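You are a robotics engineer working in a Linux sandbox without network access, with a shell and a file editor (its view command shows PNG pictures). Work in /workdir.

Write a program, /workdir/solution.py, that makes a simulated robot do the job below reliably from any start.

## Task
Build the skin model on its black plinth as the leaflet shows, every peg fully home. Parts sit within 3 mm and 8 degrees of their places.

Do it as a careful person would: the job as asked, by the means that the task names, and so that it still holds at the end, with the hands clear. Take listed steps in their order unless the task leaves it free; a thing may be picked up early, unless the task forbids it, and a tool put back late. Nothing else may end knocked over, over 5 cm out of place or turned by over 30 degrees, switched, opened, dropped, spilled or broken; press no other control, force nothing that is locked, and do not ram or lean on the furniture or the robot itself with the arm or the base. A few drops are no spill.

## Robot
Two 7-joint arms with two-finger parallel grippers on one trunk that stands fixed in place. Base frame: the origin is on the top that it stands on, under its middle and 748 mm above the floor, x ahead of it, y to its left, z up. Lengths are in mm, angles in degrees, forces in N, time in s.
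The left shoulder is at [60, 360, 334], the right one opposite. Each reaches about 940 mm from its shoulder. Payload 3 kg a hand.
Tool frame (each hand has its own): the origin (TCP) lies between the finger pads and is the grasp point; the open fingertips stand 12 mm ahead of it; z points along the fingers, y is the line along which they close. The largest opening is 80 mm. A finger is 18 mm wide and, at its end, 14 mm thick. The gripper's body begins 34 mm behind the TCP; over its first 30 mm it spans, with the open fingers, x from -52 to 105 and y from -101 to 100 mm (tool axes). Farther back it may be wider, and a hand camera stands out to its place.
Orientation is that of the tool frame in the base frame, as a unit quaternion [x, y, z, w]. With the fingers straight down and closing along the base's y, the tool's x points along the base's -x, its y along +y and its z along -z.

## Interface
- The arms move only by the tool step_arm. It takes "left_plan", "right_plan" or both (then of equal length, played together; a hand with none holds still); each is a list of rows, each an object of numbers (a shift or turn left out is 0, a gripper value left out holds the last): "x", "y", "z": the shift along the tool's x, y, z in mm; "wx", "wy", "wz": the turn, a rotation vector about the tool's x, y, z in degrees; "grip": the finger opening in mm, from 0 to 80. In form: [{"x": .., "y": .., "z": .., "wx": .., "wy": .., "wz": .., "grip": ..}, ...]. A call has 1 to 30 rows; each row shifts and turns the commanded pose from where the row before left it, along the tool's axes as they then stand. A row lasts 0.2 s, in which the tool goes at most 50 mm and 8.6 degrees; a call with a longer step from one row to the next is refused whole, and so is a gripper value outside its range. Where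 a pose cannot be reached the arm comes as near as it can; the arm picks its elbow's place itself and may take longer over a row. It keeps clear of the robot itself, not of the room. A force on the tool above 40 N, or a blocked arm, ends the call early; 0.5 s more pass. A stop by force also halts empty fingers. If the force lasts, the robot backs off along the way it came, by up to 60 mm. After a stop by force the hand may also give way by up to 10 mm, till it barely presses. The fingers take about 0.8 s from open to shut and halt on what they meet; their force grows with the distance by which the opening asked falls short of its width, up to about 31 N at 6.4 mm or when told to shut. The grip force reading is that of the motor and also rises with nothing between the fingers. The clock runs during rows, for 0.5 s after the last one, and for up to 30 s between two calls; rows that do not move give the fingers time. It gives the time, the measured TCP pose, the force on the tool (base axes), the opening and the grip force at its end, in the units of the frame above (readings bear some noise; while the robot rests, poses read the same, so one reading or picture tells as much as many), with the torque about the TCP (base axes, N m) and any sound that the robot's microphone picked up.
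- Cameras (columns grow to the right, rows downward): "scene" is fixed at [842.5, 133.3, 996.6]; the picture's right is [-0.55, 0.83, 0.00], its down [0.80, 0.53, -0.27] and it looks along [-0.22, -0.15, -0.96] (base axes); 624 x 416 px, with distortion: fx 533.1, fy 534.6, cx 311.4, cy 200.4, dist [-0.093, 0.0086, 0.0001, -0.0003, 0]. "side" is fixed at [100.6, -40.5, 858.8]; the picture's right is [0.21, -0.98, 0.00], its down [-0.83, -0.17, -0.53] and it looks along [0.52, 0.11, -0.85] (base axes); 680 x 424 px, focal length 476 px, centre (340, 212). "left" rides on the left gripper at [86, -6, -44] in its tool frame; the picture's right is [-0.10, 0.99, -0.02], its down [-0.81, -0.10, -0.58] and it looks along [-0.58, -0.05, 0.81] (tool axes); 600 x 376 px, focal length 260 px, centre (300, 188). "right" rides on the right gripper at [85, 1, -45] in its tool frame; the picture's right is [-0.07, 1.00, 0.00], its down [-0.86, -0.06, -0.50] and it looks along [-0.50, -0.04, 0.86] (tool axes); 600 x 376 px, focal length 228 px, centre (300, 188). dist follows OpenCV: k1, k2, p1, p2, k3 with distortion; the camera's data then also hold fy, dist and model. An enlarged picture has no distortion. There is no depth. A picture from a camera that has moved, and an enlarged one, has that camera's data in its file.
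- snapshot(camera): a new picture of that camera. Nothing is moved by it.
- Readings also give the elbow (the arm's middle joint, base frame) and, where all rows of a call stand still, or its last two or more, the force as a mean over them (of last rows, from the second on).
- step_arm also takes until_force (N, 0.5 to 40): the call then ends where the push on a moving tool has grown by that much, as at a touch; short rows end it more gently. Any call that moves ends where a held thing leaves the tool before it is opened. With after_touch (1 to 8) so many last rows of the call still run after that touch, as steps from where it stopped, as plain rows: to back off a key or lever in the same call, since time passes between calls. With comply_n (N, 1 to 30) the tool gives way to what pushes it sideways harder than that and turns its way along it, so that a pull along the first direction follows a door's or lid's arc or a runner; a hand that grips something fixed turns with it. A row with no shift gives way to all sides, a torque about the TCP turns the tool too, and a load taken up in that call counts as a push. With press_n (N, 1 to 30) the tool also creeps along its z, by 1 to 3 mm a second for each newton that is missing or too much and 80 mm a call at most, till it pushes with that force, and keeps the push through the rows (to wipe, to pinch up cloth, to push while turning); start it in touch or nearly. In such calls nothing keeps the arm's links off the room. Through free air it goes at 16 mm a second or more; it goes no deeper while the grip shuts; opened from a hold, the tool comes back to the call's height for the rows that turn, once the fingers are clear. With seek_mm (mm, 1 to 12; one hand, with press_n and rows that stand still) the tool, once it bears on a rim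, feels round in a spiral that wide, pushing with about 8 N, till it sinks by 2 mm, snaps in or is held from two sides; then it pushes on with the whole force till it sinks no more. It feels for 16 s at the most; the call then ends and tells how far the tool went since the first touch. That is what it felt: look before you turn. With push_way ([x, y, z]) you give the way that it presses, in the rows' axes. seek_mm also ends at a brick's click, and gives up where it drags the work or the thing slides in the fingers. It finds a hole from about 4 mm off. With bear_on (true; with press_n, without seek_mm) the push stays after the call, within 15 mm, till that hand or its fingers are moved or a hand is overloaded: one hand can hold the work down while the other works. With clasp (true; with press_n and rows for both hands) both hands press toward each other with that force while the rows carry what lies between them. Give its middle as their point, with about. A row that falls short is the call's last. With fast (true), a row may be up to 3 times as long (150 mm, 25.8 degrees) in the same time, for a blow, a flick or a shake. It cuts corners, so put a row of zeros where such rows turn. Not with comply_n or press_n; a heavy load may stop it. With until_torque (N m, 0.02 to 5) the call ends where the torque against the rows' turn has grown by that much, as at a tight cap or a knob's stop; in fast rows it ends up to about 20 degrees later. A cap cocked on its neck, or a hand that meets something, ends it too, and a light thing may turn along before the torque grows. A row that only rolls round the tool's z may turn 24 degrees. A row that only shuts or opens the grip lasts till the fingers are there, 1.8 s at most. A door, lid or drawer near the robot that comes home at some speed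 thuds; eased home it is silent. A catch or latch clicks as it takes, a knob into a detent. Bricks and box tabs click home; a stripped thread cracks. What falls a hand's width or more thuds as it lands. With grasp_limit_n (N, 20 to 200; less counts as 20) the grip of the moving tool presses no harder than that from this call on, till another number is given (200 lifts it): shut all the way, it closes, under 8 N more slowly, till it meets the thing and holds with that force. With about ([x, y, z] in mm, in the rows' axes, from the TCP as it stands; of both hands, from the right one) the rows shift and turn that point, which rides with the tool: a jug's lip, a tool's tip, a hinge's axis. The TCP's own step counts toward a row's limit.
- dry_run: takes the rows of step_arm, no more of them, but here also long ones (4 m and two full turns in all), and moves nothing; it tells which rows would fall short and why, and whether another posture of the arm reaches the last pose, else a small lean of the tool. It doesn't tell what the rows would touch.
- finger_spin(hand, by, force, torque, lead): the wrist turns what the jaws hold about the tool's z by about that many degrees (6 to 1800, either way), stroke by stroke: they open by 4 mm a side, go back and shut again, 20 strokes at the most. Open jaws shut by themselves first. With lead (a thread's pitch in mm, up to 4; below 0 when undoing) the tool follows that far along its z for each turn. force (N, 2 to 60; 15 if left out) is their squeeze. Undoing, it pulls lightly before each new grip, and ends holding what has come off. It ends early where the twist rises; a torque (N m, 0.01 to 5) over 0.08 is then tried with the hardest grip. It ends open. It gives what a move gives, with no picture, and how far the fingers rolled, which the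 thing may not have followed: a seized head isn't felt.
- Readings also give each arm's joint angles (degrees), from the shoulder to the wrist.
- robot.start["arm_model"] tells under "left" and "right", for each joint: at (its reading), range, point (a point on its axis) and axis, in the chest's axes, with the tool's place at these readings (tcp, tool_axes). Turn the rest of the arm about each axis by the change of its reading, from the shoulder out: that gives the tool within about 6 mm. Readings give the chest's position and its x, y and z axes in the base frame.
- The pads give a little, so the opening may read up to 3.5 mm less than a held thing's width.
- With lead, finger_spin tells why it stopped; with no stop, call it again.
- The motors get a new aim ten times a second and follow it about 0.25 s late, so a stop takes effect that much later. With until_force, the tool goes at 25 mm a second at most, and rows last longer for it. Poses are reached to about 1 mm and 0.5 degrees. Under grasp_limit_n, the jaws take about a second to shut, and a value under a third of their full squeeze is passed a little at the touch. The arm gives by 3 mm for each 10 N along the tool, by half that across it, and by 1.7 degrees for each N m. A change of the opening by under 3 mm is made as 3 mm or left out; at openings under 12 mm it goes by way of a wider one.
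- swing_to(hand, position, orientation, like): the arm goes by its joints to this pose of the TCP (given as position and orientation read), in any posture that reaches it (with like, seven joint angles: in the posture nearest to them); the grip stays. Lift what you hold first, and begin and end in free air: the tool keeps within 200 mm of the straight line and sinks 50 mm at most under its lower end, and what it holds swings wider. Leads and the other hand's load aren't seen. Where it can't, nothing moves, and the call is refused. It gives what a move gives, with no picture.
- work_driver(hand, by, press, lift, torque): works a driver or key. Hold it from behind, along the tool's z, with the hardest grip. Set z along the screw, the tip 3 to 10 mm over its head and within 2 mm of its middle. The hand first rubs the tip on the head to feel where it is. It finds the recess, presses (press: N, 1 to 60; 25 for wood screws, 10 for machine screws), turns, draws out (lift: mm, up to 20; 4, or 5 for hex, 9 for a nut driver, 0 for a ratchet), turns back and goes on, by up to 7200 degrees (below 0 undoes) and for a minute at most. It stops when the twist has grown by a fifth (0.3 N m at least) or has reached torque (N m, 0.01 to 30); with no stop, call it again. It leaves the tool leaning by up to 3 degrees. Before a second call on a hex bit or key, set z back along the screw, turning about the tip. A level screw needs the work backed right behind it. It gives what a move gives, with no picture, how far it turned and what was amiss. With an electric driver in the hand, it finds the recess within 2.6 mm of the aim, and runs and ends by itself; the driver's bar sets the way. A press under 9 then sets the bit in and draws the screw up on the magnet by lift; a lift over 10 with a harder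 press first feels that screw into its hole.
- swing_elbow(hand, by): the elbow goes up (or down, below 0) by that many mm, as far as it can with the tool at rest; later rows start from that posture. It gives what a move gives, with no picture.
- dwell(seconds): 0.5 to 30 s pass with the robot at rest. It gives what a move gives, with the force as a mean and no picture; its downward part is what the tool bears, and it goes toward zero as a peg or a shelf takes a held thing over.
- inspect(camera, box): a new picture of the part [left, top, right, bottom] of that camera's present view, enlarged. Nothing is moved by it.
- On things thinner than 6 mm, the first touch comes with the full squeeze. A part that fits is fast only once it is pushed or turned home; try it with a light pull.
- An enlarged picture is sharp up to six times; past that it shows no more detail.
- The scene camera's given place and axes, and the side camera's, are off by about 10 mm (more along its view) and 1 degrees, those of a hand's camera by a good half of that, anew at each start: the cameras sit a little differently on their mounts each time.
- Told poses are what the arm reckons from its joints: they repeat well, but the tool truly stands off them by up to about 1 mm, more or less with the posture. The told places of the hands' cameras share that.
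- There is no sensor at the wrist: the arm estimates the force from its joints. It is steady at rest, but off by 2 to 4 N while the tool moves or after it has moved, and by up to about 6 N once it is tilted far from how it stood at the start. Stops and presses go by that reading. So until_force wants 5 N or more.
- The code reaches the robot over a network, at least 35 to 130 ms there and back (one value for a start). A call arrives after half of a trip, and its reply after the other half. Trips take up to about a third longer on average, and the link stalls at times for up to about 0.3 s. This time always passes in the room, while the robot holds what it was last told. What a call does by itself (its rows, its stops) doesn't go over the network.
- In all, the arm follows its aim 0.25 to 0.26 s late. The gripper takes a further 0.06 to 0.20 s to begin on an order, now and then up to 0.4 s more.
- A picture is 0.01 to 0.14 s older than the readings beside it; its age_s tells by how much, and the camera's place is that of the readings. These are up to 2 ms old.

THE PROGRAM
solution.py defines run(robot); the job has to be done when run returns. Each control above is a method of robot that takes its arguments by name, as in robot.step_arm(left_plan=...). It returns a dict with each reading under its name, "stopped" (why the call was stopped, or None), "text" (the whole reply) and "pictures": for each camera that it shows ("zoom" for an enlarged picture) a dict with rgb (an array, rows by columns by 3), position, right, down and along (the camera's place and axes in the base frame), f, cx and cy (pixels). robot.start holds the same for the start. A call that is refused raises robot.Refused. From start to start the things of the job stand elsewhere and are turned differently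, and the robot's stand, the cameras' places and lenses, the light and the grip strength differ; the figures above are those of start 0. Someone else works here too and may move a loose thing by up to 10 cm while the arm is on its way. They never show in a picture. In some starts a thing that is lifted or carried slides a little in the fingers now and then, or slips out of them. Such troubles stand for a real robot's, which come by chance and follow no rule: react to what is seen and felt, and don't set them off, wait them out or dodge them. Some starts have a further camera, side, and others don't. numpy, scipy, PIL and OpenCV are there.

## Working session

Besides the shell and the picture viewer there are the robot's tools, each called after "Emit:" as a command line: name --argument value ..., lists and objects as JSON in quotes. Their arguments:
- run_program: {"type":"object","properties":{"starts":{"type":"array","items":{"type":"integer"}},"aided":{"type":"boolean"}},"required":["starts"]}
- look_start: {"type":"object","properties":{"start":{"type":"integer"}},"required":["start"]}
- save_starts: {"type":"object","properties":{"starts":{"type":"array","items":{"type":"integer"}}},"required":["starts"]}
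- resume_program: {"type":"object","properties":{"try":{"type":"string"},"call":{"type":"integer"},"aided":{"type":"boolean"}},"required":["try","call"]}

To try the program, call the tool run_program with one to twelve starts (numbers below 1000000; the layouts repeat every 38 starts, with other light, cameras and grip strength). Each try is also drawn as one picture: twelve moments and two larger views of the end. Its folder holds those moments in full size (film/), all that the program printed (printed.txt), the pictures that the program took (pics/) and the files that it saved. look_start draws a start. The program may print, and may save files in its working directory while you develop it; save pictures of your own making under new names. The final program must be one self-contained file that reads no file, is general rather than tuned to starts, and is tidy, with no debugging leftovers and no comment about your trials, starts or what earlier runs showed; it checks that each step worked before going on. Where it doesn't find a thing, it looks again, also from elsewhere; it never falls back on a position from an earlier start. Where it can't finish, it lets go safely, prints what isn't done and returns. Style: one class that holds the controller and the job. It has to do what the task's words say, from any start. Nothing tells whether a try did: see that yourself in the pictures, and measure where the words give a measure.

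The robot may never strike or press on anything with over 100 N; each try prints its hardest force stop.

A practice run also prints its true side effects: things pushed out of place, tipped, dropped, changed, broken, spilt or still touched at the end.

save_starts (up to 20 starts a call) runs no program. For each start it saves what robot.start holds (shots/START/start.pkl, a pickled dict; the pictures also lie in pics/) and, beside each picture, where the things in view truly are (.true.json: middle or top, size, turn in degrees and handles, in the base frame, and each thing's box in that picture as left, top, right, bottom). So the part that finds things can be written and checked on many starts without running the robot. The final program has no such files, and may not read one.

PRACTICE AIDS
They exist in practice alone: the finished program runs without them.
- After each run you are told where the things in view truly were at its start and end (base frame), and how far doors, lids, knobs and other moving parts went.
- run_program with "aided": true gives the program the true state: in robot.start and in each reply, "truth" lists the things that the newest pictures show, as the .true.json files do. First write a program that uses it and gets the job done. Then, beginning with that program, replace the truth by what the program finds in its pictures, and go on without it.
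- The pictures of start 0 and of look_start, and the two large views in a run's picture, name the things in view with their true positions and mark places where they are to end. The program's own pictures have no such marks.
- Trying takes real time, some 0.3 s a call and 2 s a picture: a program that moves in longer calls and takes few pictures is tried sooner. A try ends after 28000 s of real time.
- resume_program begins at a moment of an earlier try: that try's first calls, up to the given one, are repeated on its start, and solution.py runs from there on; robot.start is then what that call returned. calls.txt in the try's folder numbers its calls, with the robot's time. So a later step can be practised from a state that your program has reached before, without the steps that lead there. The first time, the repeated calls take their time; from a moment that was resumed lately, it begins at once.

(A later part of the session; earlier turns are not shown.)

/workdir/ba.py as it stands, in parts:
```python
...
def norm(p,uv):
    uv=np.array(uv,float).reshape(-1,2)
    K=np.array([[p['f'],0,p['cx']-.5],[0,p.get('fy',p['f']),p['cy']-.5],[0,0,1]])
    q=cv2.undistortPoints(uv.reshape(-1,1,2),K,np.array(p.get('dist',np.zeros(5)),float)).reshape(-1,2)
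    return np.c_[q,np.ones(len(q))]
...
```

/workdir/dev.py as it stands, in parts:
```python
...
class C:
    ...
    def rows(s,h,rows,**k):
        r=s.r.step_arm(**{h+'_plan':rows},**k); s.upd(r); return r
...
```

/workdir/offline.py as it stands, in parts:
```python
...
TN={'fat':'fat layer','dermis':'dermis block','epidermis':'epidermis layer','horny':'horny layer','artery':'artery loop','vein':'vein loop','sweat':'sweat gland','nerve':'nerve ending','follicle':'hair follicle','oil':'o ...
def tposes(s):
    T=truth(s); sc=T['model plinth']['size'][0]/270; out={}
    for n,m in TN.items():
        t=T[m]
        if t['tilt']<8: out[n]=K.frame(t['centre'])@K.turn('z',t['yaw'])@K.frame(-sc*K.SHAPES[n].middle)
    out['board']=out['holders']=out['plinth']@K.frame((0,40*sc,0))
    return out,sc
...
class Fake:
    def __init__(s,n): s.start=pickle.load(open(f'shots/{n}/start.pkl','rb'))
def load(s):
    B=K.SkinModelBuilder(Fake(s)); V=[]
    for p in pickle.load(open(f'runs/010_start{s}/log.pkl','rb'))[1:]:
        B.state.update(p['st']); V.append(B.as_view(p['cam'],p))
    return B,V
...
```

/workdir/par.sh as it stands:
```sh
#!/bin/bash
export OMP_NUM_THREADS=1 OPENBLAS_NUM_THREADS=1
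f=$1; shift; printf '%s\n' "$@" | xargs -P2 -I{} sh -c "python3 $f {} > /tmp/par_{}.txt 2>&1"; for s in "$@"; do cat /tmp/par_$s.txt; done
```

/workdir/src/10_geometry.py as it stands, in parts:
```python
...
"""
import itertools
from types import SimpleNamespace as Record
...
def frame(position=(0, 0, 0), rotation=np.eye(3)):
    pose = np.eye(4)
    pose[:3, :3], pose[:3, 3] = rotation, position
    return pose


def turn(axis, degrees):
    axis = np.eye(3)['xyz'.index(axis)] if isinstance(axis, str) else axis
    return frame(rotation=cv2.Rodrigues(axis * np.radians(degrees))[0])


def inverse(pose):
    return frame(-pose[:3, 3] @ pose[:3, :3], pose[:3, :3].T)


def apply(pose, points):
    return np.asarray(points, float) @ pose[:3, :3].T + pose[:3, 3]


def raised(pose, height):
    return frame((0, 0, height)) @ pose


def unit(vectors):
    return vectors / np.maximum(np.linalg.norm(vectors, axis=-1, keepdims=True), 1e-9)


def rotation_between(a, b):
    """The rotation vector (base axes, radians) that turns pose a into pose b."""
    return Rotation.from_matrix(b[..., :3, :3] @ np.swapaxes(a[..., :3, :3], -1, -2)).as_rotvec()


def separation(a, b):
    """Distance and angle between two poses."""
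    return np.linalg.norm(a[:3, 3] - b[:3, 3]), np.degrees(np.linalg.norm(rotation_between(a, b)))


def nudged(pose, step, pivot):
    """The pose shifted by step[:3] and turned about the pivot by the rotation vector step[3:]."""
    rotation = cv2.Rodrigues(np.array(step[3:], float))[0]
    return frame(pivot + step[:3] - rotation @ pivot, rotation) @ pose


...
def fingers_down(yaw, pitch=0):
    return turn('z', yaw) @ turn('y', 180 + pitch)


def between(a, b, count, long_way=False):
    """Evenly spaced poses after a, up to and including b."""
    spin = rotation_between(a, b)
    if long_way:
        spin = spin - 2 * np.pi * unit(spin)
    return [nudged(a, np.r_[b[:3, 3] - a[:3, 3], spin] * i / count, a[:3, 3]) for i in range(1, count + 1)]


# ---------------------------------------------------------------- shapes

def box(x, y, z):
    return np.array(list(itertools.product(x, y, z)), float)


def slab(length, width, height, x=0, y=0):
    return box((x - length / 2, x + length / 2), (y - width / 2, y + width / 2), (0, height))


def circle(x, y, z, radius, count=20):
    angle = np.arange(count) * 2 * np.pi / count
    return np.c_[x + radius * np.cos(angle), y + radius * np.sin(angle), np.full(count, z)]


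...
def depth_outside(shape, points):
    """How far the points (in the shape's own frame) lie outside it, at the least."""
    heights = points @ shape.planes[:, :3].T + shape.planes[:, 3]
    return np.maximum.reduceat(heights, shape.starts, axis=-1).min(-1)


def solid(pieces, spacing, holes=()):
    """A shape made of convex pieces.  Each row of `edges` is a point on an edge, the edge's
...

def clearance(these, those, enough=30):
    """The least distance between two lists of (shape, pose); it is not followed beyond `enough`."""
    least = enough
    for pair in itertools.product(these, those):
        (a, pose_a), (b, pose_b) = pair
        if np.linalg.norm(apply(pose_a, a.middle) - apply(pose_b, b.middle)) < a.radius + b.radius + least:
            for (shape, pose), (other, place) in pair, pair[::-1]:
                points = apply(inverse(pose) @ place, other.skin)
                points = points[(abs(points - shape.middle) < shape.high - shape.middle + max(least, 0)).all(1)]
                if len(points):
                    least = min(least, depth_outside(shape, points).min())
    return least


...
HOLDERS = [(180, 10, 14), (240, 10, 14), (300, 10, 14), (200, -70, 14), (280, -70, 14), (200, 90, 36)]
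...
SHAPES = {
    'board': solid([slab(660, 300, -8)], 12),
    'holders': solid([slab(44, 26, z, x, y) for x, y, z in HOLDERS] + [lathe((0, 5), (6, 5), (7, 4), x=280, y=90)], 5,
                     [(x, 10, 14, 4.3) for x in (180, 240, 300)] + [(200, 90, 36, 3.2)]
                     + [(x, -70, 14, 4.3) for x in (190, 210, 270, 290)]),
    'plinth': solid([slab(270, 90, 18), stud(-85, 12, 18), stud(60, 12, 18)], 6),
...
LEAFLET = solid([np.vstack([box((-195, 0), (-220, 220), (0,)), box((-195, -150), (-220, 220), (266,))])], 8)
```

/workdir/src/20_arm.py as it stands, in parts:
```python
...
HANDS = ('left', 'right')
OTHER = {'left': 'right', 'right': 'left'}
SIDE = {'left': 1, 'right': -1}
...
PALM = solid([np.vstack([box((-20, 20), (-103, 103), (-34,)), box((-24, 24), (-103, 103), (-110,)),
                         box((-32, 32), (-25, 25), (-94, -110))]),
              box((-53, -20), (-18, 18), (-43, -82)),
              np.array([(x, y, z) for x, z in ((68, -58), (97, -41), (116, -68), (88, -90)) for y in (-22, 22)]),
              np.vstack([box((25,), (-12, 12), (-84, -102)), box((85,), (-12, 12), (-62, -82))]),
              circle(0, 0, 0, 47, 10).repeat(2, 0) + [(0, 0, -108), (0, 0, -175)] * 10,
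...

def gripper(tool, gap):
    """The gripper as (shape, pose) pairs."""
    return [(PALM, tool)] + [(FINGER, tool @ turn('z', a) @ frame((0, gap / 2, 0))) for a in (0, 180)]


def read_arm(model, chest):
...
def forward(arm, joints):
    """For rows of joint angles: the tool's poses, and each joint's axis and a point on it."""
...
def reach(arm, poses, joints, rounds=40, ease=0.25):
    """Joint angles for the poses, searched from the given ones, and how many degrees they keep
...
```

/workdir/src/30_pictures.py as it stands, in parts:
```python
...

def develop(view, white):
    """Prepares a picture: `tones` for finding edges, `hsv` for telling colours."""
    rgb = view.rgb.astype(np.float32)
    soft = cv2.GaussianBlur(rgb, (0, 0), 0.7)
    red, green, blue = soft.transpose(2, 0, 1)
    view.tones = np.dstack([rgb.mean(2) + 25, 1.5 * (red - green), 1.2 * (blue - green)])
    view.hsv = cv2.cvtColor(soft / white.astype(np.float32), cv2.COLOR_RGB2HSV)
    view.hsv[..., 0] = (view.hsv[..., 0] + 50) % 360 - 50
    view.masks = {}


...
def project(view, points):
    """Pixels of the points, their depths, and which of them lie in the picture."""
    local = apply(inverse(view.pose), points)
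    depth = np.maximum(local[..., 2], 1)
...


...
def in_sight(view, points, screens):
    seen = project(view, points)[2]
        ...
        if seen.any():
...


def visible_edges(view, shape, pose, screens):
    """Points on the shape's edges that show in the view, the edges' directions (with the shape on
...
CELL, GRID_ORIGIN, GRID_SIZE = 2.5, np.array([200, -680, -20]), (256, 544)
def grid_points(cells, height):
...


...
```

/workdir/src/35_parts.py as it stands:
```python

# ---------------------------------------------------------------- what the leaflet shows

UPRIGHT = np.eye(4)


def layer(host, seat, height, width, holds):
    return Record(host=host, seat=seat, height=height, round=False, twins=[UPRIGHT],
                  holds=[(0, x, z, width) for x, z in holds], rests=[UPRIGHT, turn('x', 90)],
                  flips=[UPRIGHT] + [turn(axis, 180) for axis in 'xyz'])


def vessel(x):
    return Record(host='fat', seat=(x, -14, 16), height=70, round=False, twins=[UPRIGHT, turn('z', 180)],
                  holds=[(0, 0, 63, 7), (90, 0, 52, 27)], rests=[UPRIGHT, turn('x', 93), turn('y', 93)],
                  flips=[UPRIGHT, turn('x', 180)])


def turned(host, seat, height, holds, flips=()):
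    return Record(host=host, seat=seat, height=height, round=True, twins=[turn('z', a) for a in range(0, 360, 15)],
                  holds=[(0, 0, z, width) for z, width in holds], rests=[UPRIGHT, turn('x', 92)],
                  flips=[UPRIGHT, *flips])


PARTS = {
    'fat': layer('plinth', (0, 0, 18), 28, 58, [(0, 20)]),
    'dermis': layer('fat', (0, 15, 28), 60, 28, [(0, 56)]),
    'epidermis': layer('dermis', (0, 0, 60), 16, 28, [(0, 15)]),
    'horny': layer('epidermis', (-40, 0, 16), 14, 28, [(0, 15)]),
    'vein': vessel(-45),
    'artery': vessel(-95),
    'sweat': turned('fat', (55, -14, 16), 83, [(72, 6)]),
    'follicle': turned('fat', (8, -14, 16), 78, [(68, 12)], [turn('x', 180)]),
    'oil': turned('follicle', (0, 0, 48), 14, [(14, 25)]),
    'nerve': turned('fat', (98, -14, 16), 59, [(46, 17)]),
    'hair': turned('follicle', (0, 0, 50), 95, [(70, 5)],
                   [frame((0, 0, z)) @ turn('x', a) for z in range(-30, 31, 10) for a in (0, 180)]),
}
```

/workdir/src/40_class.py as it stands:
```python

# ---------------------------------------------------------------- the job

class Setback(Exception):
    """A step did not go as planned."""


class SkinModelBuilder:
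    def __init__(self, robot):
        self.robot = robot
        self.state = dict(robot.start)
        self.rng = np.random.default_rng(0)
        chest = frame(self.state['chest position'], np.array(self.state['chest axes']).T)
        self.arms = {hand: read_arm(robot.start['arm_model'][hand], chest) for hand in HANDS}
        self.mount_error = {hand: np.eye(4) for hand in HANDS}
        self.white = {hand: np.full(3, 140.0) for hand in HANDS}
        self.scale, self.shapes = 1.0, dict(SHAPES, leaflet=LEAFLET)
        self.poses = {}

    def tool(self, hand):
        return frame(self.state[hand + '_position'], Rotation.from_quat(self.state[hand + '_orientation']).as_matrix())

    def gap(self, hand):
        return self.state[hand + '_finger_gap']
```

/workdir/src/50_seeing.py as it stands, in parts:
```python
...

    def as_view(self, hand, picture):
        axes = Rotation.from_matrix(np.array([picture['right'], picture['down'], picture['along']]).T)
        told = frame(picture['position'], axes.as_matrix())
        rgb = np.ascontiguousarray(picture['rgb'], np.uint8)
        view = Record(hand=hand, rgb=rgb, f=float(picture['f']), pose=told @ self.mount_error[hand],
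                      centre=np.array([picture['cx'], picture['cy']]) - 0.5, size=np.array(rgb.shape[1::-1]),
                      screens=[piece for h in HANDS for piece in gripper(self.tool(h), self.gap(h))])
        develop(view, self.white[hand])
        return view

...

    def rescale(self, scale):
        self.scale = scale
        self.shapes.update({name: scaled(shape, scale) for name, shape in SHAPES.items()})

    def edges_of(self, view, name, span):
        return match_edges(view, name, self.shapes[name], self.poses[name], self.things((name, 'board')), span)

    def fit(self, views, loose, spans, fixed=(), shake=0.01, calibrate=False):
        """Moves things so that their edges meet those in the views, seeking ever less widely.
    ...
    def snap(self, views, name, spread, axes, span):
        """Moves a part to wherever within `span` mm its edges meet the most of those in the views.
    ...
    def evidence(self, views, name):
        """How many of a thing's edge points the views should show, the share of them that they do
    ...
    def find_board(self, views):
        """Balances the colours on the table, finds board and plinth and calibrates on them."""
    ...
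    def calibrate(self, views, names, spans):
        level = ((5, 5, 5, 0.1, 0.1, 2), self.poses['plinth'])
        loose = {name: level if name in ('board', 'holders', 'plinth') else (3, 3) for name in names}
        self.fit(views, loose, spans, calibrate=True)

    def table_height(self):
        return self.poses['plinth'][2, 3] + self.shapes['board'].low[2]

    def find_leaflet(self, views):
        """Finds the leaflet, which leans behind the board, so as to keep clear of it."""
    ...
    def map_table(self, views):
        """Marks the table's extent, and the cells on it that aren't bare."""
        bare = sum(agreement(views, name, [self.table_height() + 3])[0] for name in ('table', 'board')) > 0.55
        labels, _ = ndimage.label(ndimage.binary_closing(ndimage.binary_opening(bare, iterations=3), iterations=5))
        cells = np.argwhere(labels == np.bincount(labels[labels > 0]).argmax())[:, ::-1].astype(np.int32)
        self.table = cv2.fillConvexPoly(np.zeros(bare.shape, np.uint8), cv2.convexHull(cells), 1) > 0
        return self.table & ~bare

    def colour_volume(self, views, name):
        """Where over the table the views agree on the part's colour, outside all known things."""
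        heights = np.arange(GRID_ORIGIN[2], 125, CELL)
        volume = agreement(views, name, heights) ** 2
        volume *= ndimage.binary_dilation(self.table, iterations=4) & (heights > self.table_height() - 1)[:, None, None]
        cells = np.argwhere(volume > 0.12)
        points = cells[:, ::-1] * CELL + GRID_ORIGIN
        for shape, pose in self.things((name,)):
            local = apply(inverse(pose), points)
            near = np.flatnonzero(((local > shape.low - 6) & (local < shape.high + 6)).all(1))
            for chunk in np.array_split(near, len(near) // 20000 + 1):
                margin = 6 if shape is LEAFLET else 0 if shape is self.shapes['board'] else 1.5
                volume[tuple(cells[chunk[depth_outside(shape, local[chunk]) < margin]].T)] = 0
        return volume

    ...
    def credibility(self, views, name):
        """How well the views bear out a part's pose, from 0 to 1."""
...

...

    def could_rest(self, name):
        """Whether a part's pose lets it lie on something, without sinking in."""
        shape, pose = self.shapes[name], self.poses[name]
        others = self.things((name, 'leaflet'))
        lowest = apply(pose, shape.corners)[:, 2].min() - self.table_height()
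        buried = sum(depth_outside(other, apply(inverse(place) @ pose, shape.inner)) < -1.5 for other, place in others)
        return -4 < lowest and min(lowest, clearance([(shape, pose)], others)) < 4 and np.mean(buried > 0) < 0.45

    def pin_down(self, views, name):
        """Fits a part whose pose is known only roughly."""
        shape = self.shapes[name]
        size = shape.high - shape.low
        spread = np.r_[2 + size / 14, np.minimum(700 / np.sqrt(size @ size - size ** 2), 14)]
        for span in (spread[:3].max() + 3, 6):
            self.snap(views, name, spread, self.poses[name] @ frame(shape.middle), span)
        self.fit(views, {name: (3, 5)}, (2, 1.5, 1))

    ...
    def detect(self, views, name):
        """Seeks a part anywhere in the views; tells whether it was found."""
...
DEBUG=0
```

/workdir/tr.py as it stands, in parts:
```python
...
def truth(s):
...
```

```bash
cd /workdir && python3 - <<'E'
from offline import *
from scipy.spatial.transform import Rotation as R
import glob
for f in glob.glob('runs/00[2-9]*/log.pkl'):
    L=pickle.load(open(f,'rb'))
    for l in L:
        if l['cam'] in K.HANDS and l['box'] is not None and (abs(l['box'][0]+l['box'][2]-600)>120 or abs(l['box'][1]+l['box'][3]-376)>120):
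            print(f[5:8],l['cam'],np.round(l['box']),l['rgb'].shape,l['f'],l['cx'],l['cy'],R.from_quat(l['st'][l['cam']+'_orientation']).as_matrix().T@l['along']); break
l=pickle.load(open('runs/010_start3/log.pkl','rb'))[0]; print(l['box'],l['cx'],l['cy'],l['along'],Fake(3).start['pictures']['scene']['along'])
E
grep -h -m3 -i "left the tool" runs/00[789]*/printed.txt | head -3; head -c 600 runs/007_start16/calls.txt
```

```text
005 left [211.  55. 400. 174.] (376, 600, 3) 803.0 285.7 422.9 [-0.55 -0.06  0.84]
[np.float64(259.0850799131158), np.float64(30.512338883841934), np.float64(468.3041350817798), np.float64(169.99170899628467)] 148.3 537.0 [-0.26 -0.12 -0.96] [-0.26 -0.12 -0.96]
right 8 at [ 515.5 -150.8  138.1] err [-5.40e-01 -6.00e-02 -7.69e+01] [0.01 0.   0.11] stopped in row 5 (right hand): the held thing left the tool; the commanded pose is now the measured one t 376.7 [0.9, -0.8, -1.3] [0.05, 0.18, -0.2]
right 10 at [404.1  51.7 172.2] err [ -0.6  -0.4 -42.8] [-0.08 -0.08  0.01] stopped in row 8 (right hand): the held thing left the tool; the commanded pose is now the measured one t 433.9 [0.7, -0.4, -0.7] [-0.11, 0.2, 0.06]
right 7 at [ 517.  -152.3  131.7] err [-4.00e-02 -5.60e-01 -4.43e+01] [-0.13 -0.34 -0.  ] stopped in row 5 (right hand): the held thing left the tool; the commanded pose is now the measured one t 45.0 [0.0, 0.2, 0.1] [0.08, 0.09, -0.17]
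1 2.6 s step_arm
2 4.7 s step_arm
3 5.5 s step_arm
4 6.3 s step_arm
5 7.1 s step_arm
6 7.9 s step_arm
7 8.7 s step_arm
8 9.4 s step_arm
9 11.1 s step_arm
10 12.8 s step_arm
11 15.3 s step_arm
12 19.5 s step_arm
13 20.3 s step_arm
14 24.1 s step_arm
15 24.9 s step_arm
16 25.6 s step_arm
17 26.4 s step_arm
18 27.2 s step_arm
19 28.0 s step_arm
20 28.8 s step_arm
21 29.6 s step_arm
22 30.4 s step_arm
23 31.2 s step_arm
24 32.0 s step_arm
25 32.8 s step_arm
26 33.6 s step_arm
27 34.4 s step_arm
28 35.2 s step_arm
29 36.0 s step_arm
30 36.7 s step_arm
31 37.5 s step_arm
32 38.4 s step_arm
33 39.1 s
```

```bash
cd /workdir && python3 - <<'E'
p='src/10_geometry.py'; s=open(p).read()
a=s.index('def between'); b=s.index('# ---------------------------------------------------------------- shapes')
s=s[:a]+'''def between(a, b, pace, long_way=False):
    """Poses after a, up to b, at most `pace` mm and 7 degrees apart.  They turn about the vertical
    either way round, and lean over by the shortest way."""
    x, y, z, w = Rotation.from_rotvec(rotation_between(a, b)).as_quat()
    yaw = np.degrees(2 * np.arctan2(z, w))
    yaw -= np.copysign(360, yaw) * long_way
    shift, lean = b[:3, 3] - a[:3, 3], rotation_between(a, turn('z', -yaw) @ b)
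    count = int(max(np.linalg.norm(shift) / pace, np.hypot(yaw, np.degrees(np.linalg.norm(lean))) / 7)) + 1
    return [frame(a[:3, 3] + shift * t, (turn('z', yaw * t) @ turn(lean, np.degrees(t)) @ a)[:3, :3])
            for t in np.arange(1, count + 1) / count]


'''+s[b:]
s=s.replace('''def clearance(''','''def height_range(bodies):
    """The lowest and the highest point of a list of (shape, pose)."""
    heights = np.concatenate([apply(pose, shape.corners)[:, 2] for shape, pose in bodies])
    return heights.min(), heights.max()


def clearance(''')
s+='''TABLE = solid([slab(3000, 3000, -60)], 3000)
'''
open(p,'w').write(s)

p='src/20_arm.py'; s=open(p).read()
s=s.replace('''

def gripper(''','''KNUCKLE = solid([np.vstack([circle(0, 0, z, radius, 8) for z, radius in ((-66, 30), (-28, 70), (28, 70), (66, 30))])], 25)


def gripper(''')
s+='''

def postures(arm, tools):
    """The easiest elbow-up joint angles for each tool pose, and their margins."""
    tools = np.array(tools)
    x, y, _ = (tools[:, :3, 3] - arm.points[0]).T
    bearings = np.degrees(np.arctan2(y, x)) * arm.axes[0, 2]
    seeds = [(bearing, 15, 0, 110, 0, 55, roll) for bearing in bearings for roll in (-150, -45, 60)]
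    joints, margins = reach(arm, tools.repeat(3, axis=0), seeds, 30)
    best = margins.reshape(-1, 3).argmax(1) + 3 * np.arange(len(tools))
    return joints[best], margins[best]


def limb(arm, joints):
    """The arm from its elbow to its wrist, as a string of (shape, pose) beads."""
    elbow, wrist, _, last = forward(arm, joints)[2][0, 3:]
    places = [*np.linspace(elbow, wrist, 7), last - 106 * forward(arm, joints)[0][0, :3, 2]]
    return [(KNUCKLE, frame(place)) for place in places]
'''
open(p,'w').write(s)

open('src/35_parts.py','w').write('''

# ---------------------------------------------------------------- what the leaflet shows

# Each part has a seat on its host, into which it sinks by `entry`.  `twins` are the turns that leave
# it the same, `flips` those that nearly do, `rests` the ways it can lie and `spares` the holders that
# take it.  A hold is the fingers' turn about the part, their place along and up it, and its width there.
UPRIGHT = np.eye(4)


def layer(title, host, seat, height, width, hold):
    return Record(title=title, host=host, seat=seat, entry=8, height=height, round=False, twins=[UPRIGHT],
                  flips=[UPRIGHT] + [turn(axis, 180) for axis in 'xyz'], rests=[UPRIGHT, turn('x', 90)], spares=[],
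                  holds=[(roll, x, hold, width) for x in (0, -18, 18, -36, 36) for roll in (0, 180)])


def vessel(title, x):
    return Record(title=title, host='fat', seat=(x, -14, 16), entry=12, height=70, round=False,
                  twins=[UPRIGHT, turn('z', 180)], flips=[UPRIGHT, turn('x', 180)], spares=HOLDERS[3:5],
                  rests=[UPRIGHT, turn('x', 93), turn('y', 93)], holds=[(0, 0, 63, 7), (90, 0, 54, 27)])


def spindle(title, host, seat, entry, height, hold, width, spares, flips=()):
    return Record(title=title, host=host, seat=seat, entry=entry, height=height, round=True,
                  twins=[turn('z', angle) for angle in range(0, 360, 15)], flips=[UPRIGHT, *flips],
                  rests=[UPRIGHT, turn('x', 92)], spares=spares, holds=[(0, 0, hold, width)])


PARTS = {
    'fat': layer('fat layer', 'plinth', (0, 0, 18), 28, 58, 21),
    'vein': vessel('vein loop', -45),
    'artery': vessel('artery loop', -95),
    'nerve': spindle('nerve ending', 'fat', (98, -14, 16), 12, 59, 45, 16.5, HOLDERS[:3]),
    'sweat': spindle('sweat gland', 'fat', (55, -14, 16), 12, 83, 72, 6, HOLDERS[:3]),
    'follicle': spindle('hair follicle', 'fat', (8, -14, 16), 12, 78, 68, 12, HOLDERS[:3], [turn('x', 180)]),
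    'oil': spindle('oil gland', 'follicle', (0, 0, 48), 30, 14, 15, 25, []),
    'hair': spindle('hair shaft', 'follicle', (0, 0, 50), 28, 95, 72, 5, HOLDERS[5:],
                    [frame((0, 0, z)) @ turn('x', angle) for z in range(-30, 31, 10) for angle in (0, 180)]),
    'dermis': layer('dermis block', 'fat', (0, 15, 28), 60, 28, 58),
    'epidermis': layer('epidermis layer', 'dermis', (0, 0, 60), 16, 28, 16),
    'horny': layer('horny layer', 'epidermis', (-40, 0, 16), 14, 28, 15),
}
LAYERS = ('fat', 'dermis', 'epidermis', 'horny')
''')

open('src/40_class.py','w').write('''

# ---------------------------------------------------------------- the job

SWING_HEIGHT = 250      # over the table, for the lowest point of a hand that swings
PARKING = (400, 540, 330)
# The left camera's places when it surveys the table, with the hand's yaw and pitch; the right mirrors them.
SURVEY = [((430, 380, 320), 0, 18), ((570, 400, 300), 10, 40), ((520, 570, 330), -90, -5), ((710, 380, 320), -150, 8),
          ((720, 130, 320), -170, 10), ((540, 150, 340), -90, 25), ((360, 130, 350), 0, -20), ((520, 60, 320), 45, 5)]


class Setback(Exception):
    """A step did not go as planned."""


class SkinModelBuilder:
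    def __init__(self, robot):
        self.robot = robot
        self.state = dict(robot.start)
        self.rng = np.random.default_rng(0)
        chest = frame(self.state['chest position'], np.array(self.state['chest axes']).T)
        self.arms = {hand: read_arm(robot.start['arm_model'][hand], chest) for hand in HANDS}
        self.cameras = {hand: read_camera(robot.snapshot(camera=hand)['pictures'][hand]) for hand in HANDS}
        self.mounts = {hand: inverse(self.tool(hand)) @ self.cameras[hand].pose for hand in HANDS}
        self.mount_error = {hand: np.eye(4) for hand in HANDS}
        self.white = {hand: np.full(3, 140.0) for hand in HANDS}
        self.scale, self.shapes = 1.0, dict(SHAPES, leaflet=LEAFLET, table=TABLE)
        self.poses = {}
        self.table = self.bare = None       # which grid cells lie on the table, and which of them are free
        self.load = None                    # the part being held: its name, the hand and its pose in the tool

    def tool(self, hand):
        return frame(self.state[hand + '_position'], Rotation.from_quat(self.state[hand + '_orientation']).as_matrix())

    def gap(self, hand):
        return self.state[hand + '_finger_gap']

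    def joints(self, hand):
        return np.array(self.state[hand + '_joint angles'], float)

    def body(self, hand):
        return gripper(self.tool(hand), self.gap(hand)) + limb(self.arms[hand], self.joints(hand))

    def thing(self, name):
        return [(self.shapes[name], self.poses[name])]

    def things(self, *but):
        return [(self.shapes[name], pose) for name, pose in self.poses.items() if name not in but]

    def middle(self, name):
        return apply(self.poses[name], self.shapes[name].middle)

    def table_height(self):
        return self.poses['table'][2, 3]

    def seat(self, name):
        part = PARTS[name]
        return Record(host=part.host, pose=frame(np.multiply(part.seat, self.scale)), entry=part.entry * self.scale)

    def is_seated(self, name, seat):
        offset = inverse(self.poses[seat.host] @ seat.pose) @ self.poses[name]
        corners = self.shapes[name].corners
        sole = apply(offset, corners[corners[:, 2] < 0.1])
        straight = PARTS[name].round or min(separation(twin, offset)[1] for twin in PARTS[name].twins) < 6
        return straight and offset[2, 2] > 0.993 and np.hypot(*offset[:2, 3]) < 2.5 and sole[:, 2].max() < 1.8

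    def is_built(self, name):
        """Whether a part is home in the model; true as well for all that is no part."""
        return name not in PARTS or name in self.poses and self.is_built(PARTS[name].host) and self.is_seated(name, self.seat(name))

    def unbuilt(self):
        return [name for name in PARTS if not self.is_built(name)]
''')

p='src/30_pictures.py'; s=open(p).read()
s=s.replace('''def develop(''','''def read_camera(picture):
    axes = Rotation.from_matrix(np.array([picture['right'], picture['down'], picture['along']]).T)
    return Record(pose=frame(picture['position'], axes.as_matrix()), f=float(picture['f']),
                  centre=np.array([picture['cx'], picture['cy']]) - 0.5, size=np.array(picture['rgb'].shape[1::-1]))


def develop(''')
open(p,'w').write(s)

p='src/50_seeing.py'; s=open(p).read()
a=s.index('    def as_view'); b=s.index('    def rescale')
s=s[:a]+'''    def camera_at(self, hand, tool):
        """The hand's camera as it stands with the tool at this pose."""
        return Record(**dict(vars(self.cameras[hand]), pose=tool @ self.mounts[hand] @ self.mount_error[hand]))

    def look(self, hand, points=None):
        """Takes a picture: the whole view, or the part of it that shows these points."""
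        if points is None:
            picture = self.robot.snapshot(camera=hand)['pictures'][hand]
        else:
            camera = self.camera_at(hand, self.tool(hand))
            pixels = np.clip(project(camera, points)[0], 0, camera.size)
            half = camera.size / 2 * np.clip(((np.ptp(pixels, axis=0) + 20) / camera.size).max(), 1 / 6, 1)
            centre = np.clip((pixels.min(0) + pixels.max(0)) / 2, half, camera.size - half)
            corners = np.r_[centre - half, centre + half].round().astype(int).tolist()
            picture = self.robot.inspect(camera=hand, box=corners)['pictures']['zoom']
        return self.as_view(hand, picture)

    def as_view(self, hand, picture):
        view = read_camera(picture)
        view.hand, view.rgb = hand, np.ascontiguousarray(picture['rgb'], np.uint8)
        view.screens = gripper(self.tool(hand), self.gap(hand)) + self.body(OTHER[hand])
        develop(view, self.white[hand])
        return view

'''+s[b:]
s=s.replace("self.things((name, 'board'))","self.things(name, 'board', 'table')").replace("self.things((name,))","self.things(name)").replace("self.things((name, 'leaflet'))","self.things(name, 'leaflet')")
s=s.replace('''    def table_height(self):
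        return self.poses['plinth'][2, 3] + self.shapes['board'].low[2]

''','')
s=s.replace('''        self.fit(views, loose, spans, calibrate=True)
''','''        self.fit(views, loose, spans, calibrate=True)
        self.poses['table'] = frame((0, 0, self.poses['plinth'][2, 3] + self.shapes['board'].low[2]))
''')
s=s.replace("volume *= ndimage.binary_dilation(self.table, iterations=4) & (heights > self.table_height() - 1)[:, None, None]","volume *= ndimage.binary_dilation(self.table, iterations=4)")
s=s.replace('''        for shape, pose in self.things(name):
            local = apply(inverse(pose), points)''','''        for other in set(self.poses) - {name}:
            shape, local = self.shapes[other], apply(inverse(self.poses[other]), points)
            margin = {'leaflet': 6, 'board': 0, 'table': -1}.get(other, 1.5)''')
s=s.replace('''                margin = 6 if shape is LEAFLET else 0 if shape is self.shapes['board'] else 1.5
''','')
a=s.index('    def could_rest'); b=s.index('    def pin_down')
s=s[:a]+'''    def could_rest(self, name):
        """Whether a part's pose lets it lie on something, without sinking in or standing on its tip."""
        pose, others = self.poses[name], self.things(name, 'leaflet')
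        inner = apply(pose, self.shapes[name].inner)
        buried = sum(depth_outside(other, apply(inverse(place), inner)) < -1.5 for other, place in others)
        on_tip = pose[2, 2] < -0.9 and bool(PARTS[name].spares)
        sunk = np.mean(buried > 0) > 0.45 or height_range(self.thing(name))[0] < self.table_height() - 4
        return clearance(self.thing(name), others) < 4 and not sunk and not on_tip

'''+s[b:]
s=s.replace('''        return self.table & ~bare''','''        self.bare = self.table & ndimage.binary_closing(bare, iterations=1)''').replace("and the cells on it that aren't bare","and the cells on it that are bare")
s=s.replace("DEBUG=0\n","")
import re
s=re.sub(r" *if DEBUG.*\n","",s)
open(p,'w').write(s)
E
cat > src/60_moving.py <<'E'

    # ------------------------------------------------------------ moving

    def command(self, control, **arguments):
        """Runs one control and keeps its readings; tells whether it ran to its end."""
        try:
            reply = control(**arguments)
        except self.robot.Refused as refusal:
            raise Setback(f'a move was refused: {refusal}') from refusal
        self.state.update(reply)
        if self.load:
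            name, hand = self.load.name, self.load.hand
            self.poses[name] = self.tool(hand) @ self.load.pose
            if self.gap(hand) < 1.5 or 'left the tool' in (reply['stopped'] or ''):
                self.load = None
                del self.poses[name]
                raise Setback(f'the {PARTS[name].title} slipped out of the fingers')
        return not reply['stopped']

    def play(self, hand, rows, **options):
        return all(self.command(self.robot.step_arm, **{hand + '_plan': rows[i:i + 30]}, **options)
                   for i in range(0, len(rows), 30))

    def set_grip(self, hand, opening):
        if abs(self.gap(hand) - opening) > 2:
            self.play(hand, [{'grip': float(opening)}])

    def move(self, hand, *targets, pace=40, **options):
        """Moves the tool in straight lines through the targets; tells whether nothing stopped it."""
        poses = [self.tool(hand)]
        for target in targets:
            poses += between(poses[-1], target, pace)
        steps = [inverse(a) @ b for a, b in zip(poses, poses[1:])]
        steps = [np.r_[step[:3, 3], np.degrees(rotation_between(UPRIGHT, step))].tolist() for step in steps]
        return self.play(hand, [dict(zip(('x', 'y', 'z', 'wx', 'wy', 'wz'), step)) for step in steps], **options)

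    def go(self, hand, *targets, **options):
        """A move that has to arrive."""
        if not self.move(hand, *targets, **options):
            raise Setback(f'the {hand} hand met something on its way')
        distance, angle = separation(self.tool(hand), targets[-1])
        if distance > 12 or angle > 5:
            raise Setback(f'the {hand} hand fell short of its aim')

    def settle(self, hand, target):
        """Closes in on a pose near by until it is met exactly."""
        self.go(hand, target, until_force=12)
        for _ in range(5):
            distance, angle = separation(self.tool(hand), raised(target, 0.7 * (self.tool(hand) - target)[2, 3]))
            if distance < 0.4 and angle < 0.25:
                break
            tool = self.tool(hand)
            self.move(hand, nudged(tool, 0.65 * np.r_[(target - tool)[:3, 3], rotation_between(tool, target)], tool[:3, 3]))

    def overhead(self, tool, height=SWING_HEIGHT):
        """The pose lifted until all of the gripper is that high over the table."""
        floor = self.table_height() if 'table' in self.poses else 0
        return raised(tool, max(0, floor + height - height_range(gripper(tool, 80))[0]))

    def rise(self, hand):
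        target = self.overhead(self.tool(hand))
        if target[2, 3] > self.tool(hand)[2, 3] + 8:
            self.go(hand, raised(self.tool(hand), 3), raised(self.tool(hand), 8), target)

    def swing(self, hand, tool, joints=None):
        """Takes an empty hand, high over everything, to above this pose."""
        self.rise(hand)
        tool, arm = self.overhead(tool), self.arms[hand]
        if max(separation(self.tool(hand), tool)) > 3:
            like = postures(arm, [tool]) if joints is None else reach(arm, [tool], [joints])
            if not self.command(self.robot.swing_to, hand=hand, position=tool[:3, 3].tolist(), like=like[0][0].tolist(),
                                orientation=Rotation.from_matrix(tool[:3, :3]).as_quat().tolist()):
                raise Setback(f'the {hand} arm was stopped in a swing')

    def park(self, hand):
        self.swing(hand, frame(np.multiply(PARKING, (1, SIDE[hand], 1))) @ fingers_down(0))
        self.set_grip(hand, 80)

    def lower(self, hand, target):
        """Goes straight down: briskly over all things, then feeling its way."""
        top = self.overhead(target, 150)
        if target[2, 3] + 5 < top[2, 3] < self.tool(hand)[2, 3]:
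            self.go(hand, top, pace=30)
        self.go(hand, target, until_force=10)

    def carry(self, target):
        """Lifts the load and takes it, clear over all that is on the way, to the tool's target."""
        hand, others, routes = self.load.hand, self.things(self.load.name), []

        def is_clear(tool):
            bodies = gripper(tool, self.gap(hand)) + [(self.shapes[self.load.name], tool @ self.load.pose)]
            return clearance(bodies, others, CARRY_ROOM) >= CARRY_ROOM

        for long_way in (False, True):
            poses = [self.tool(hand)] + between(self.tool(hand), target, 22, long_way)
            heights = [pose[2, 3] + next(h for h in itertools.count(0, 8) if is_clear(raised(pose, h))) for pose in poses]
            heights = np.minimum(np.maximum.accumulate(heights), np.maximum.accumulate(heights[::-1])[::-1])
            poses = [raised(pose, h - pose[2, 3]) for pose, h in zip(poses, ndimage.maximum_filter1d(heights, 3))]
            joints, least = [self.joints(hand)], 99
            for pose in poses:
                joints, margin = reach(self.arms[hand], [pose], joints, 10)
                least = min(least, margin[0])
            routes.append((least, poses))
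            if least > 3:
                break
        route = max(routes, key=lambda option: option[0])[1]
        self.go(hand, route[0], pace=12)
        self.go(hand, *route[1:])
        if route[-1][2, 3] > target[2, 3] + 1:
            self.go(hand, target, until_force=10)
E
cat > src/70_planning.py <<'E'

    # ------------------------------------------------------------ planning

    def crowding(self, tool, width, world, loose):
        """Rates the room for the open gripper: a cost, the opening and the loose parts in its way."""
        options = []
        palm_room = {name: clearance([(PALM, tool)], [(self.shapes[name], pose)], 25) for name, pose in world.items()}
        for spare in (16, 8):
            option = Record(tool=tool, opening=width + spare, cost=(16 - spare) / 12, in_way=set())
            fingers = gripper(tool, option.opening)[1:]
            for name, pose in world.items():
                finger_room = clearance(fingers, [(self.shapes[name], pose)], 8)
                if finger_room > 1.2 and palm_room[name] > 4:
                    option.cost += 2.5 * (1 / finger_room - 1 / 8) + 16 * (1 / palm_room[name] - 1 / 25)
                else:
                    option.cost += 10 if name in loose else np.inf
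                    option.in_way.add(name)
            options.append(option)
            if option.cost < 0.7:
                break
        return min(options, key=lambda option: option.cost)

    def stations(self, tools, width, world, loose):
        """Those of the tool poses that a hand can take up, each with its hand, posture and cost."""
        options = [self.crowding(tool, width, world, loose) for tool in tools]
        options = [Record(**vars(option), index=i) for i, option in enumerate(options) if option.cost < np.inf]
        things, stations = [(self.shapes[name], pose) for name, pose in world.items()], []
        for hand in HANDS if options else ():
            arm = self.arms[hand]
            joints, margins = postures(arm, [option.tool for option in options])
            margins = np.minimum(margins, reach(arm, [self.overhead(option.tool) for option in options], joints, 12)[1])
            for option, posture, margin in zip(options, joints, margins):
                if margin > 6 and clearance(limb(arm, posture)[3:], things, 10) >= 10:
                    strain = max(0, 15 / margin - 0.6) + max(0, -SIDE[hand] * option.tool[1, 3]) / 400
                    stations.append(Record(**dict(vars(option), cost=option.cost + strain), hand=hand, joints=posture))
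        return stations

    def grips(self, name, pose):
        """Ways to hold a part that lies at this pose, the plainest first.  Each has a cost, the width
        between the fingers, and the part's twin poses with the tool's pose for each."""
        part, lying, ways = PARTS[name], abs(pose[2, 2]) < 0.8, []
        if part.round and lying:
            pose = pose @ turn('z', np.degrees(np.arctan2(pose[2, 1], pose[2, 0])))
        twins = [pose @ twin for twin in part.twins]
        if name == 'oil':
            twins += [twin @ frame((0, 0, part.height * self.scale)) @ turn('x', 180) for twin in twins]
        for (roll, x, z, width), pitch in itertools.product(part.holds, PITCHES):
            grip = frame(np.multiply((x, 0, z), self.scale)) @ fingers_down(roll, pitch)
            level = [twin for twin in twins if abs((twin @ grip)[2, 1]) < (0.2 if part.round else 0.5)]
            level = [twin for twin in level if (twin @ grip)[2, 2] < -0.55]
            for lift in (0, 3, 6, 9, 11, 13):
                if level and (lying or lift <= min(9, part.height - z + 7)):
                    tools = [raised(twin @ grip, lift) for twin in level]
                    if clearance([(PALM, tools[0])], [(self.shapes[name], level[0])], 3) >= 3:
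                        cost = abs(x) / 15 + abs(pitch) / 18 + lift / 5 + (roll == 90)
                        ways.append(Record(cost=cost, width=width * self.scale, twins=level, tools=tools, shallow=lying and lift > 7))
        return sorted(ways, key=lambda way: way.cost)

    def plan(self, name, seat, world, loose):
        """The best way to take a part from where it lies in this world to the seat, or None."""
        goals = [world[seat.host] @ seat.pose @ twin for twin in PARTS[name].twins]
        others = {other: pose for other, pose in world.items() if other != name}
        arriving = [(self.shapes[name], raised(goals[0], height)) for height in (0, 15, 30)]
        on_seat = {other for other in loose if other in others and clearance(arriving, [(self.shapes[other], others[other])]) < 2}
        best = Record(cost=np.inf)
        for way in self.grips(name, world[name]):
            if way.cost + 0.8 > best.cost:
                break
            picks = [pick for pick in self.stations(way.tools, way.width, others, loose) if way.cost + pick.cost < best.cost]
            if not picks:
                continue
            grip = inverse(way.twins[picks[0].index]) @ picks[0].tool
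            for pick, place in itertools.product(picks, self.stations([goal @ grip for goal in goals], way.width, others, loose)):
                cost = way.cost + pick.cost + place.cost + abs(pick.joints - place.joints).max() / 250
                if pick.hand == place.hand and cost < best.cost:
                    best = Record(cost=cost, name=name, hand=pick.hand, pick=pick, place=place, way=way,
                                  pose=way.twins[pick.index], in_way=pick.in_way | place.in_way | on_seat,
                                  seat=Record(**dict(vars(seat), pose=seat.pose @ PARTS[name].twins[place.index])))
        return best if best.cost < np.inf else None

    def rehearse(self, world):
        """Goes through the rest of the job in thought; yields each part that would have to be moved first."""
        world, loose = dict(world), self.unbuilt()
        while loose:
            name = loose.pop(0)
            seat = self.seat(name)
            if name in world:
                plan = self.plan(name, seat, world, loose)
                yield from sorted(plan.in_way) if plan else [name]
            world[name] = world[seat.host] @ seat.pose

    def spare_seats(self, name):
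        """Places where a part can wait, well away from the plinth, the nearest first."""
        shape, pose, board = self.shapes[name], self.poses[name], self.poses['board']
        if PARTS[name].spares:
            return [Record(host='holders', pose=frame(np.multiply((x, y, 2), self.scale)), entry=(z - 2) * self.scale)
                    for x, y, z in PARTS[name].spares[::-1]]
        others, seats = self.things(name, 'board', 'table'), []
        sole = box(*(np.arange(low - 10, high + 11, 4) for low, high in zip(shape.low[:2], shape.high[:2])), (0,))
        for x, y, yaw in self.rng.uniform((330, -500, 0), (680, 500, 360), (4000, 3)):
            place = frame((x, y, self.table_height())) @ turn('z', yaw)
            cells = ((apply(place, sole) - GRID_ORIGIN) / CELL).T[1::-1]
            on_board = (abs(apply(inverse(board) @ place, sole)) < self.shapes['board'].high)[:, :2].all(1)
            if ndimage.map_coordinates(self.bare, cells, order=0).all() and on_board.all() == on_board.any():
                place = raised(place, -self.shapes['board'].low[2] * on_board[0])
                room = clearance([(shape, place)], others, 60)
                tall = clearance([(shape, place)], self.thing('plinth') + self.thing('leaflet'), 130)
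                if room > 25 and tall > 60:
                    distance, angle = separation(pose, place)
                    seats.append((distance + angle - 4 * room - 3 * tall, place))
        seats.sort(key=lambda option: option[0])
        return [Record(host='table', pose=inverse(self.poses['table']) @ place, entry=0) for _, place in seats[:30:2]]

    def plan_aside(self, name):
        """A way to move a part to where it hinders nothing and can be taken when its turn comes."""
        fallback = None
        for seat in self.spare_seats(name):
            plan = self.plan(name, seat, self.poses, self.unbuilt())
            if plan and (not plan.in_way or not fallback):
                if name not in self.rehearse(dict(self.poses, **{name: self.poses[seat.host] @ seat.pose})):
                    if not plan.in_way:
                        return plan
                    fallback = plan
        return fallback

    def vantages(self, hand, points, names):
        """Poses and postures, best first, from which a free hand sees how the named things meet
        at these points, and from another side than the other hand does."""
        arm, worker = self.arms[hand], self.body(OTHER[hand])
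        target, size = points.mean(0), np.ptp(points, axis=0) / 2 + 1
        other_ray = unit(self.camera_at(OTHER[hand], self.tool(OTHER[hand])).pose[:3, 3] - target)
        tools, merits = [], []
        for bearing, elevation, distance, pitch in itertools.product(range(0, 360, 15), (20, 32, 46), (270, 350), (0, -25)):
            ray = (turn('z', bearing) @ turn('y', -elevation))[:3, 0]
            tools.append(frame(target + distance * ray) @ fingers_down(bearing + 180, pitch) @ frame(-self.mounts[hand][:3, 3]))
            merits.append(np.linalg.norm(np.cross(ray, other_ray)) - elevation / 200 - distance / 1000)
        joints, margins = postures(arm, tools)
        merits, options = np.array(merits) + np.minimum(margins, 25) / 100, []
        for i in np.argsort(-merits):
            own = gripper(tools[i], 80)
            if margins[i] > 8 and len(options) < 30 and clearance(own + limb(arm, joints[i]), self.things() + worker, 30) >= 30:
                camera, shares = self.camera_at(hand, tools[i]), []
                for name in names:
                    camera.screens = []
                    edges = visible_edges(camera, self.shapes[name], self.poses[name], [])[0]
                    edges = edges[(abs(edges - target) < size).all(1)]
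                    camera.screens = own + worker
                    shares.append(in_sight(camera, edges, self.things(name)).sum() / (len(edges) + 1))
                options.append((merits[i] + min(shares) + np.mean(shares), i))
        for _, i in sorted(options, reverse=True):
            high, margin = reach(arm, [self.overhead(tools[i])], [joints[i]])
            path = np.vstack([np.linspace(self.joints(hand), high[0], 10), np.linspace(high[0], joints[i], 4)])
            if margin[0] > 4 and all(clearance(gripper(tool, 80) + limb(arm, posture), worker, 25) >= 25
                                     for posture, tool in zip(path, forward(arm, path)[0])):
                yield tools[i], joints[i]
E
cat > src/80_job.py <<'E'

    # ------------------------------------------------------------ the steps of the job

    def survey(self):
        """Looks over the whole table, each time from slightly other places, and locates every part."""
        first, views = 'leaflet' not in self.poses, []
        for hand in HANDS:
            for place, yaw, pitch in SURVEY:
                eye = (place + self.rng.uniform(-20, 20, 3)) * (1, SIDE[hand], 1)
                yaw = yaw * SIDE[hand] + self.rng.uniform(-8, 8)
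                self.swing(hand, frame(eye) @ fingers_down(yaw, pitch) @ frame(-self.mounts[hand][:3, 3]))
                views.append(self.look(hand))
            self.park(hand)
        if first:
            self.find_board(views)
            self.find_leaflet(views)
        self.map_table(views)
        for name in PARTS:
            if name in self.poses and not self.is_still_there(views, name):
                del self.poses[name]
        for name in sorted(PARTS, key=lambda name: (name not in LAYERS, name in ('nerve', 'hair'))):
            if name not in self.poses:
                self.detect(views, name)
        if first:
            self.calibrate(views, [name for name in self.poses if name in SHAPES], (1.5, 1))

    def is_still_there(self, views, name):
        """Whether the views show a part where it is thought to be."""
        pose = self.poses[name]
        self.fit(views, {name: (2, 2)}, (3, 2, 1))
        shift = np.linalg.norm(self.middle(name) - apply(pose, self.shapes[name].middle))
        credible = self.credibility(views, name) > 0.4
        self.poses[name] = pose
        return credible and shift < 3

    def check_surroundings(self, hand):
        """Makes sure that no loose part near the hand has been moved."""
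        views = [self.look(hand)]
        for name in set(self.unbuilt()) & set(self.poses):
            near = np.linalg.norm(self.middle(name)[:2] - self.tool(hand)[:2, 3]) < 130 + self.shapes[name].radius
            seen = self.evidence(views, name)
            if near and seen.count > 60 and seen.edges < 0.35 and seen.colour < 0.15:
                raise Setback(f'the {PARTS[name].title} is no longer where it was')

    def bounds(self, name, margin):
        shape = self.shapes[name]
        return apply(self.poses[name], box(*zip(shape.low - margin, shape.high + margin)))

    def locate_closely(self, hand, name, views):
        """Adds a close picture to the views and refines from them where a loose part lies."""
        views.append(self.look(hand, self.bounds(name, 10)))
        self.fit(views, {name: ((3, 3, 0.7, 1.5, 1.5, 3), frame(self.middle(name)))}, (4, 3, 2, 1))
        if self.credibility(views[-1:], name) < 0.35:
            del self.poses[name]
            raise Setback(f'the {PARTS[name].title} is no longer where it was')

    def pick(self, plan):
        name, hand, views = plan.name, plan.hand, []
        self.poses[name], grip = plan.pose, inverse(plan.pose) @ plan.pick.tool
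        self.park(OTHER[hand])
        self.swing(hand, plan.pick.tool, plan.pick.joints)
        self.locate_closely(hand, name, views)
        self.check_surroundings(hand)
        self.set_grip(hand, plan.pick.opening)
        hover = height_range(self.thing(name))[1] - self.table_height() + 20
        self.lower(hand, self.overhead(self.poses[name] @ grip, hover))
        self.locate_closely(hand, name, views)
        tool = self.poses[name] @ grip
        self.settle(hand, self.overhead(tool, hover - 10))
        if not self.move(hand, raised(tool, 4), *between(raised(tool, 4), raised(tool, -7 * plan.way.shallow), 1.5), until_force=7):
            if self.tool(hand)[2, 3] > tool[2, 3] + 3:
                raise Setback(f'the fingers met something beside the {PARTS[name].title}')
            self.move(hand, raised(self.tool(hand), 1))
        self.set_grip(hand, 0)
        if not max(plan.way.width - 4.5, 2) < self.gap(hand) < plan.way.width + 2.5:
            raise Setback(f'the fingers did not close on the {PARTS[name].title}')
        pose = inverse(self.tool(hand)) @ self.poses[name]
        self.load = Record(name=name, hand=hand, pose=pose, origin=self.poses[name])

    def watch(self, hand, points, names):
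        """Brings the free hand to where it sees the work."""
        for tool, joints in itertools.islice(self.vantages(hand, points, names), 4):
            try:
                self.swing(hand, tool, joints)
                return self.lower(hand, tool)
            except Setback:
                if not self.load:
                    raise
        raise Setback('the free hand finds no view of the work')

    def joint_bounds(self, name, seat):
        """Corners of the space in which a part meets its seat."""
        shape, goal = self.shapes[name], self.poses[seat.host] @ seat.pose
        top = (inverse(goal) @ self.poses[name])[2, 3] + min(shape.high[2], 60)
        return apply(goal, box(*zip(shape.low[:2] - 15, shape.high[:2] + 15), (-12, max(top, seat.entry + 20))))

    def measure(self, name, seat, points):
        """Measures with both cameras how a part, held or not, stands to its host."""
        views = [self.look(hand, points) for hand in HANDS]
        steady = [other for other in ('plinth', 'holders', *LAYERS) if other != name and self.is_built(other)]
        loose = {'follicle': ((0.3, 0.3, 0.3, 2, 2, 0.01), self.poses['follicle'])} if seat.host == 'follicle' else {}
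        self.fit(views, loose, (3, 2), steady, shake=1.2)
        axes = self.tool(self.load.hand) if self.load else self.poses[name]
        spread = (4, 1, 4, 1.5, 7, 1.5) if self.load else (1, 1, 2, 2, 2, 1)
        for span in (12, 5) if self.load else (5,):
            self.snap(views, name, spread, axes, span)
        self.fit(views, dict(loose, **{name: (spread, axes)}), (2, 1.2, 0.8), steady, shake=0.6)
        if self.credibility(views, name) < 0.35:
            raise Setback(f'the {PARTS[name].title} does not show where it should be')
        if self.load:
            self.load.pose = inverse(axes) @ self.poses[name]

    def tool_over(self, seat, height, behind=0):
        """The tool's pose that has the load in line with its seat, this high over it."""
        goal = self.poses[seat.host] @ frame((0, behind, height)) @ seat.pose
        return goal @ inverse(self.load.pose)

    def insert(self, plan):
        """Carries the load to its seat and pushes it home."""
        name, hand, seat = plan.name, plan.hand, plan.seat
        self.carry(self.tool_over(seat, seat.entry + CARRY_ROOM + 1, (CARRY_ROOM + 2) * (name in LAYERS[1:])))
        self.watch(OTHER[hand], self.joint_bounds(name, seat), (name, seat.host))
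        for force in (10, 16, 24):
            self.measure(name, seat, self.joint_bounds(name, seat))
            self.go(hand, self.tool_over(seat, seat.entry + 12), self.tool_over(seat, seat.entry + 6), until_force=10)
            self.measure(name, seat, self.joint_bounds(name, seat))
            self.settle(hand, self.tool_over(seat, seat.entry + 2.5))
            self.move(hand, self.tool_over(seat, -force), pace=2, until_force=force)
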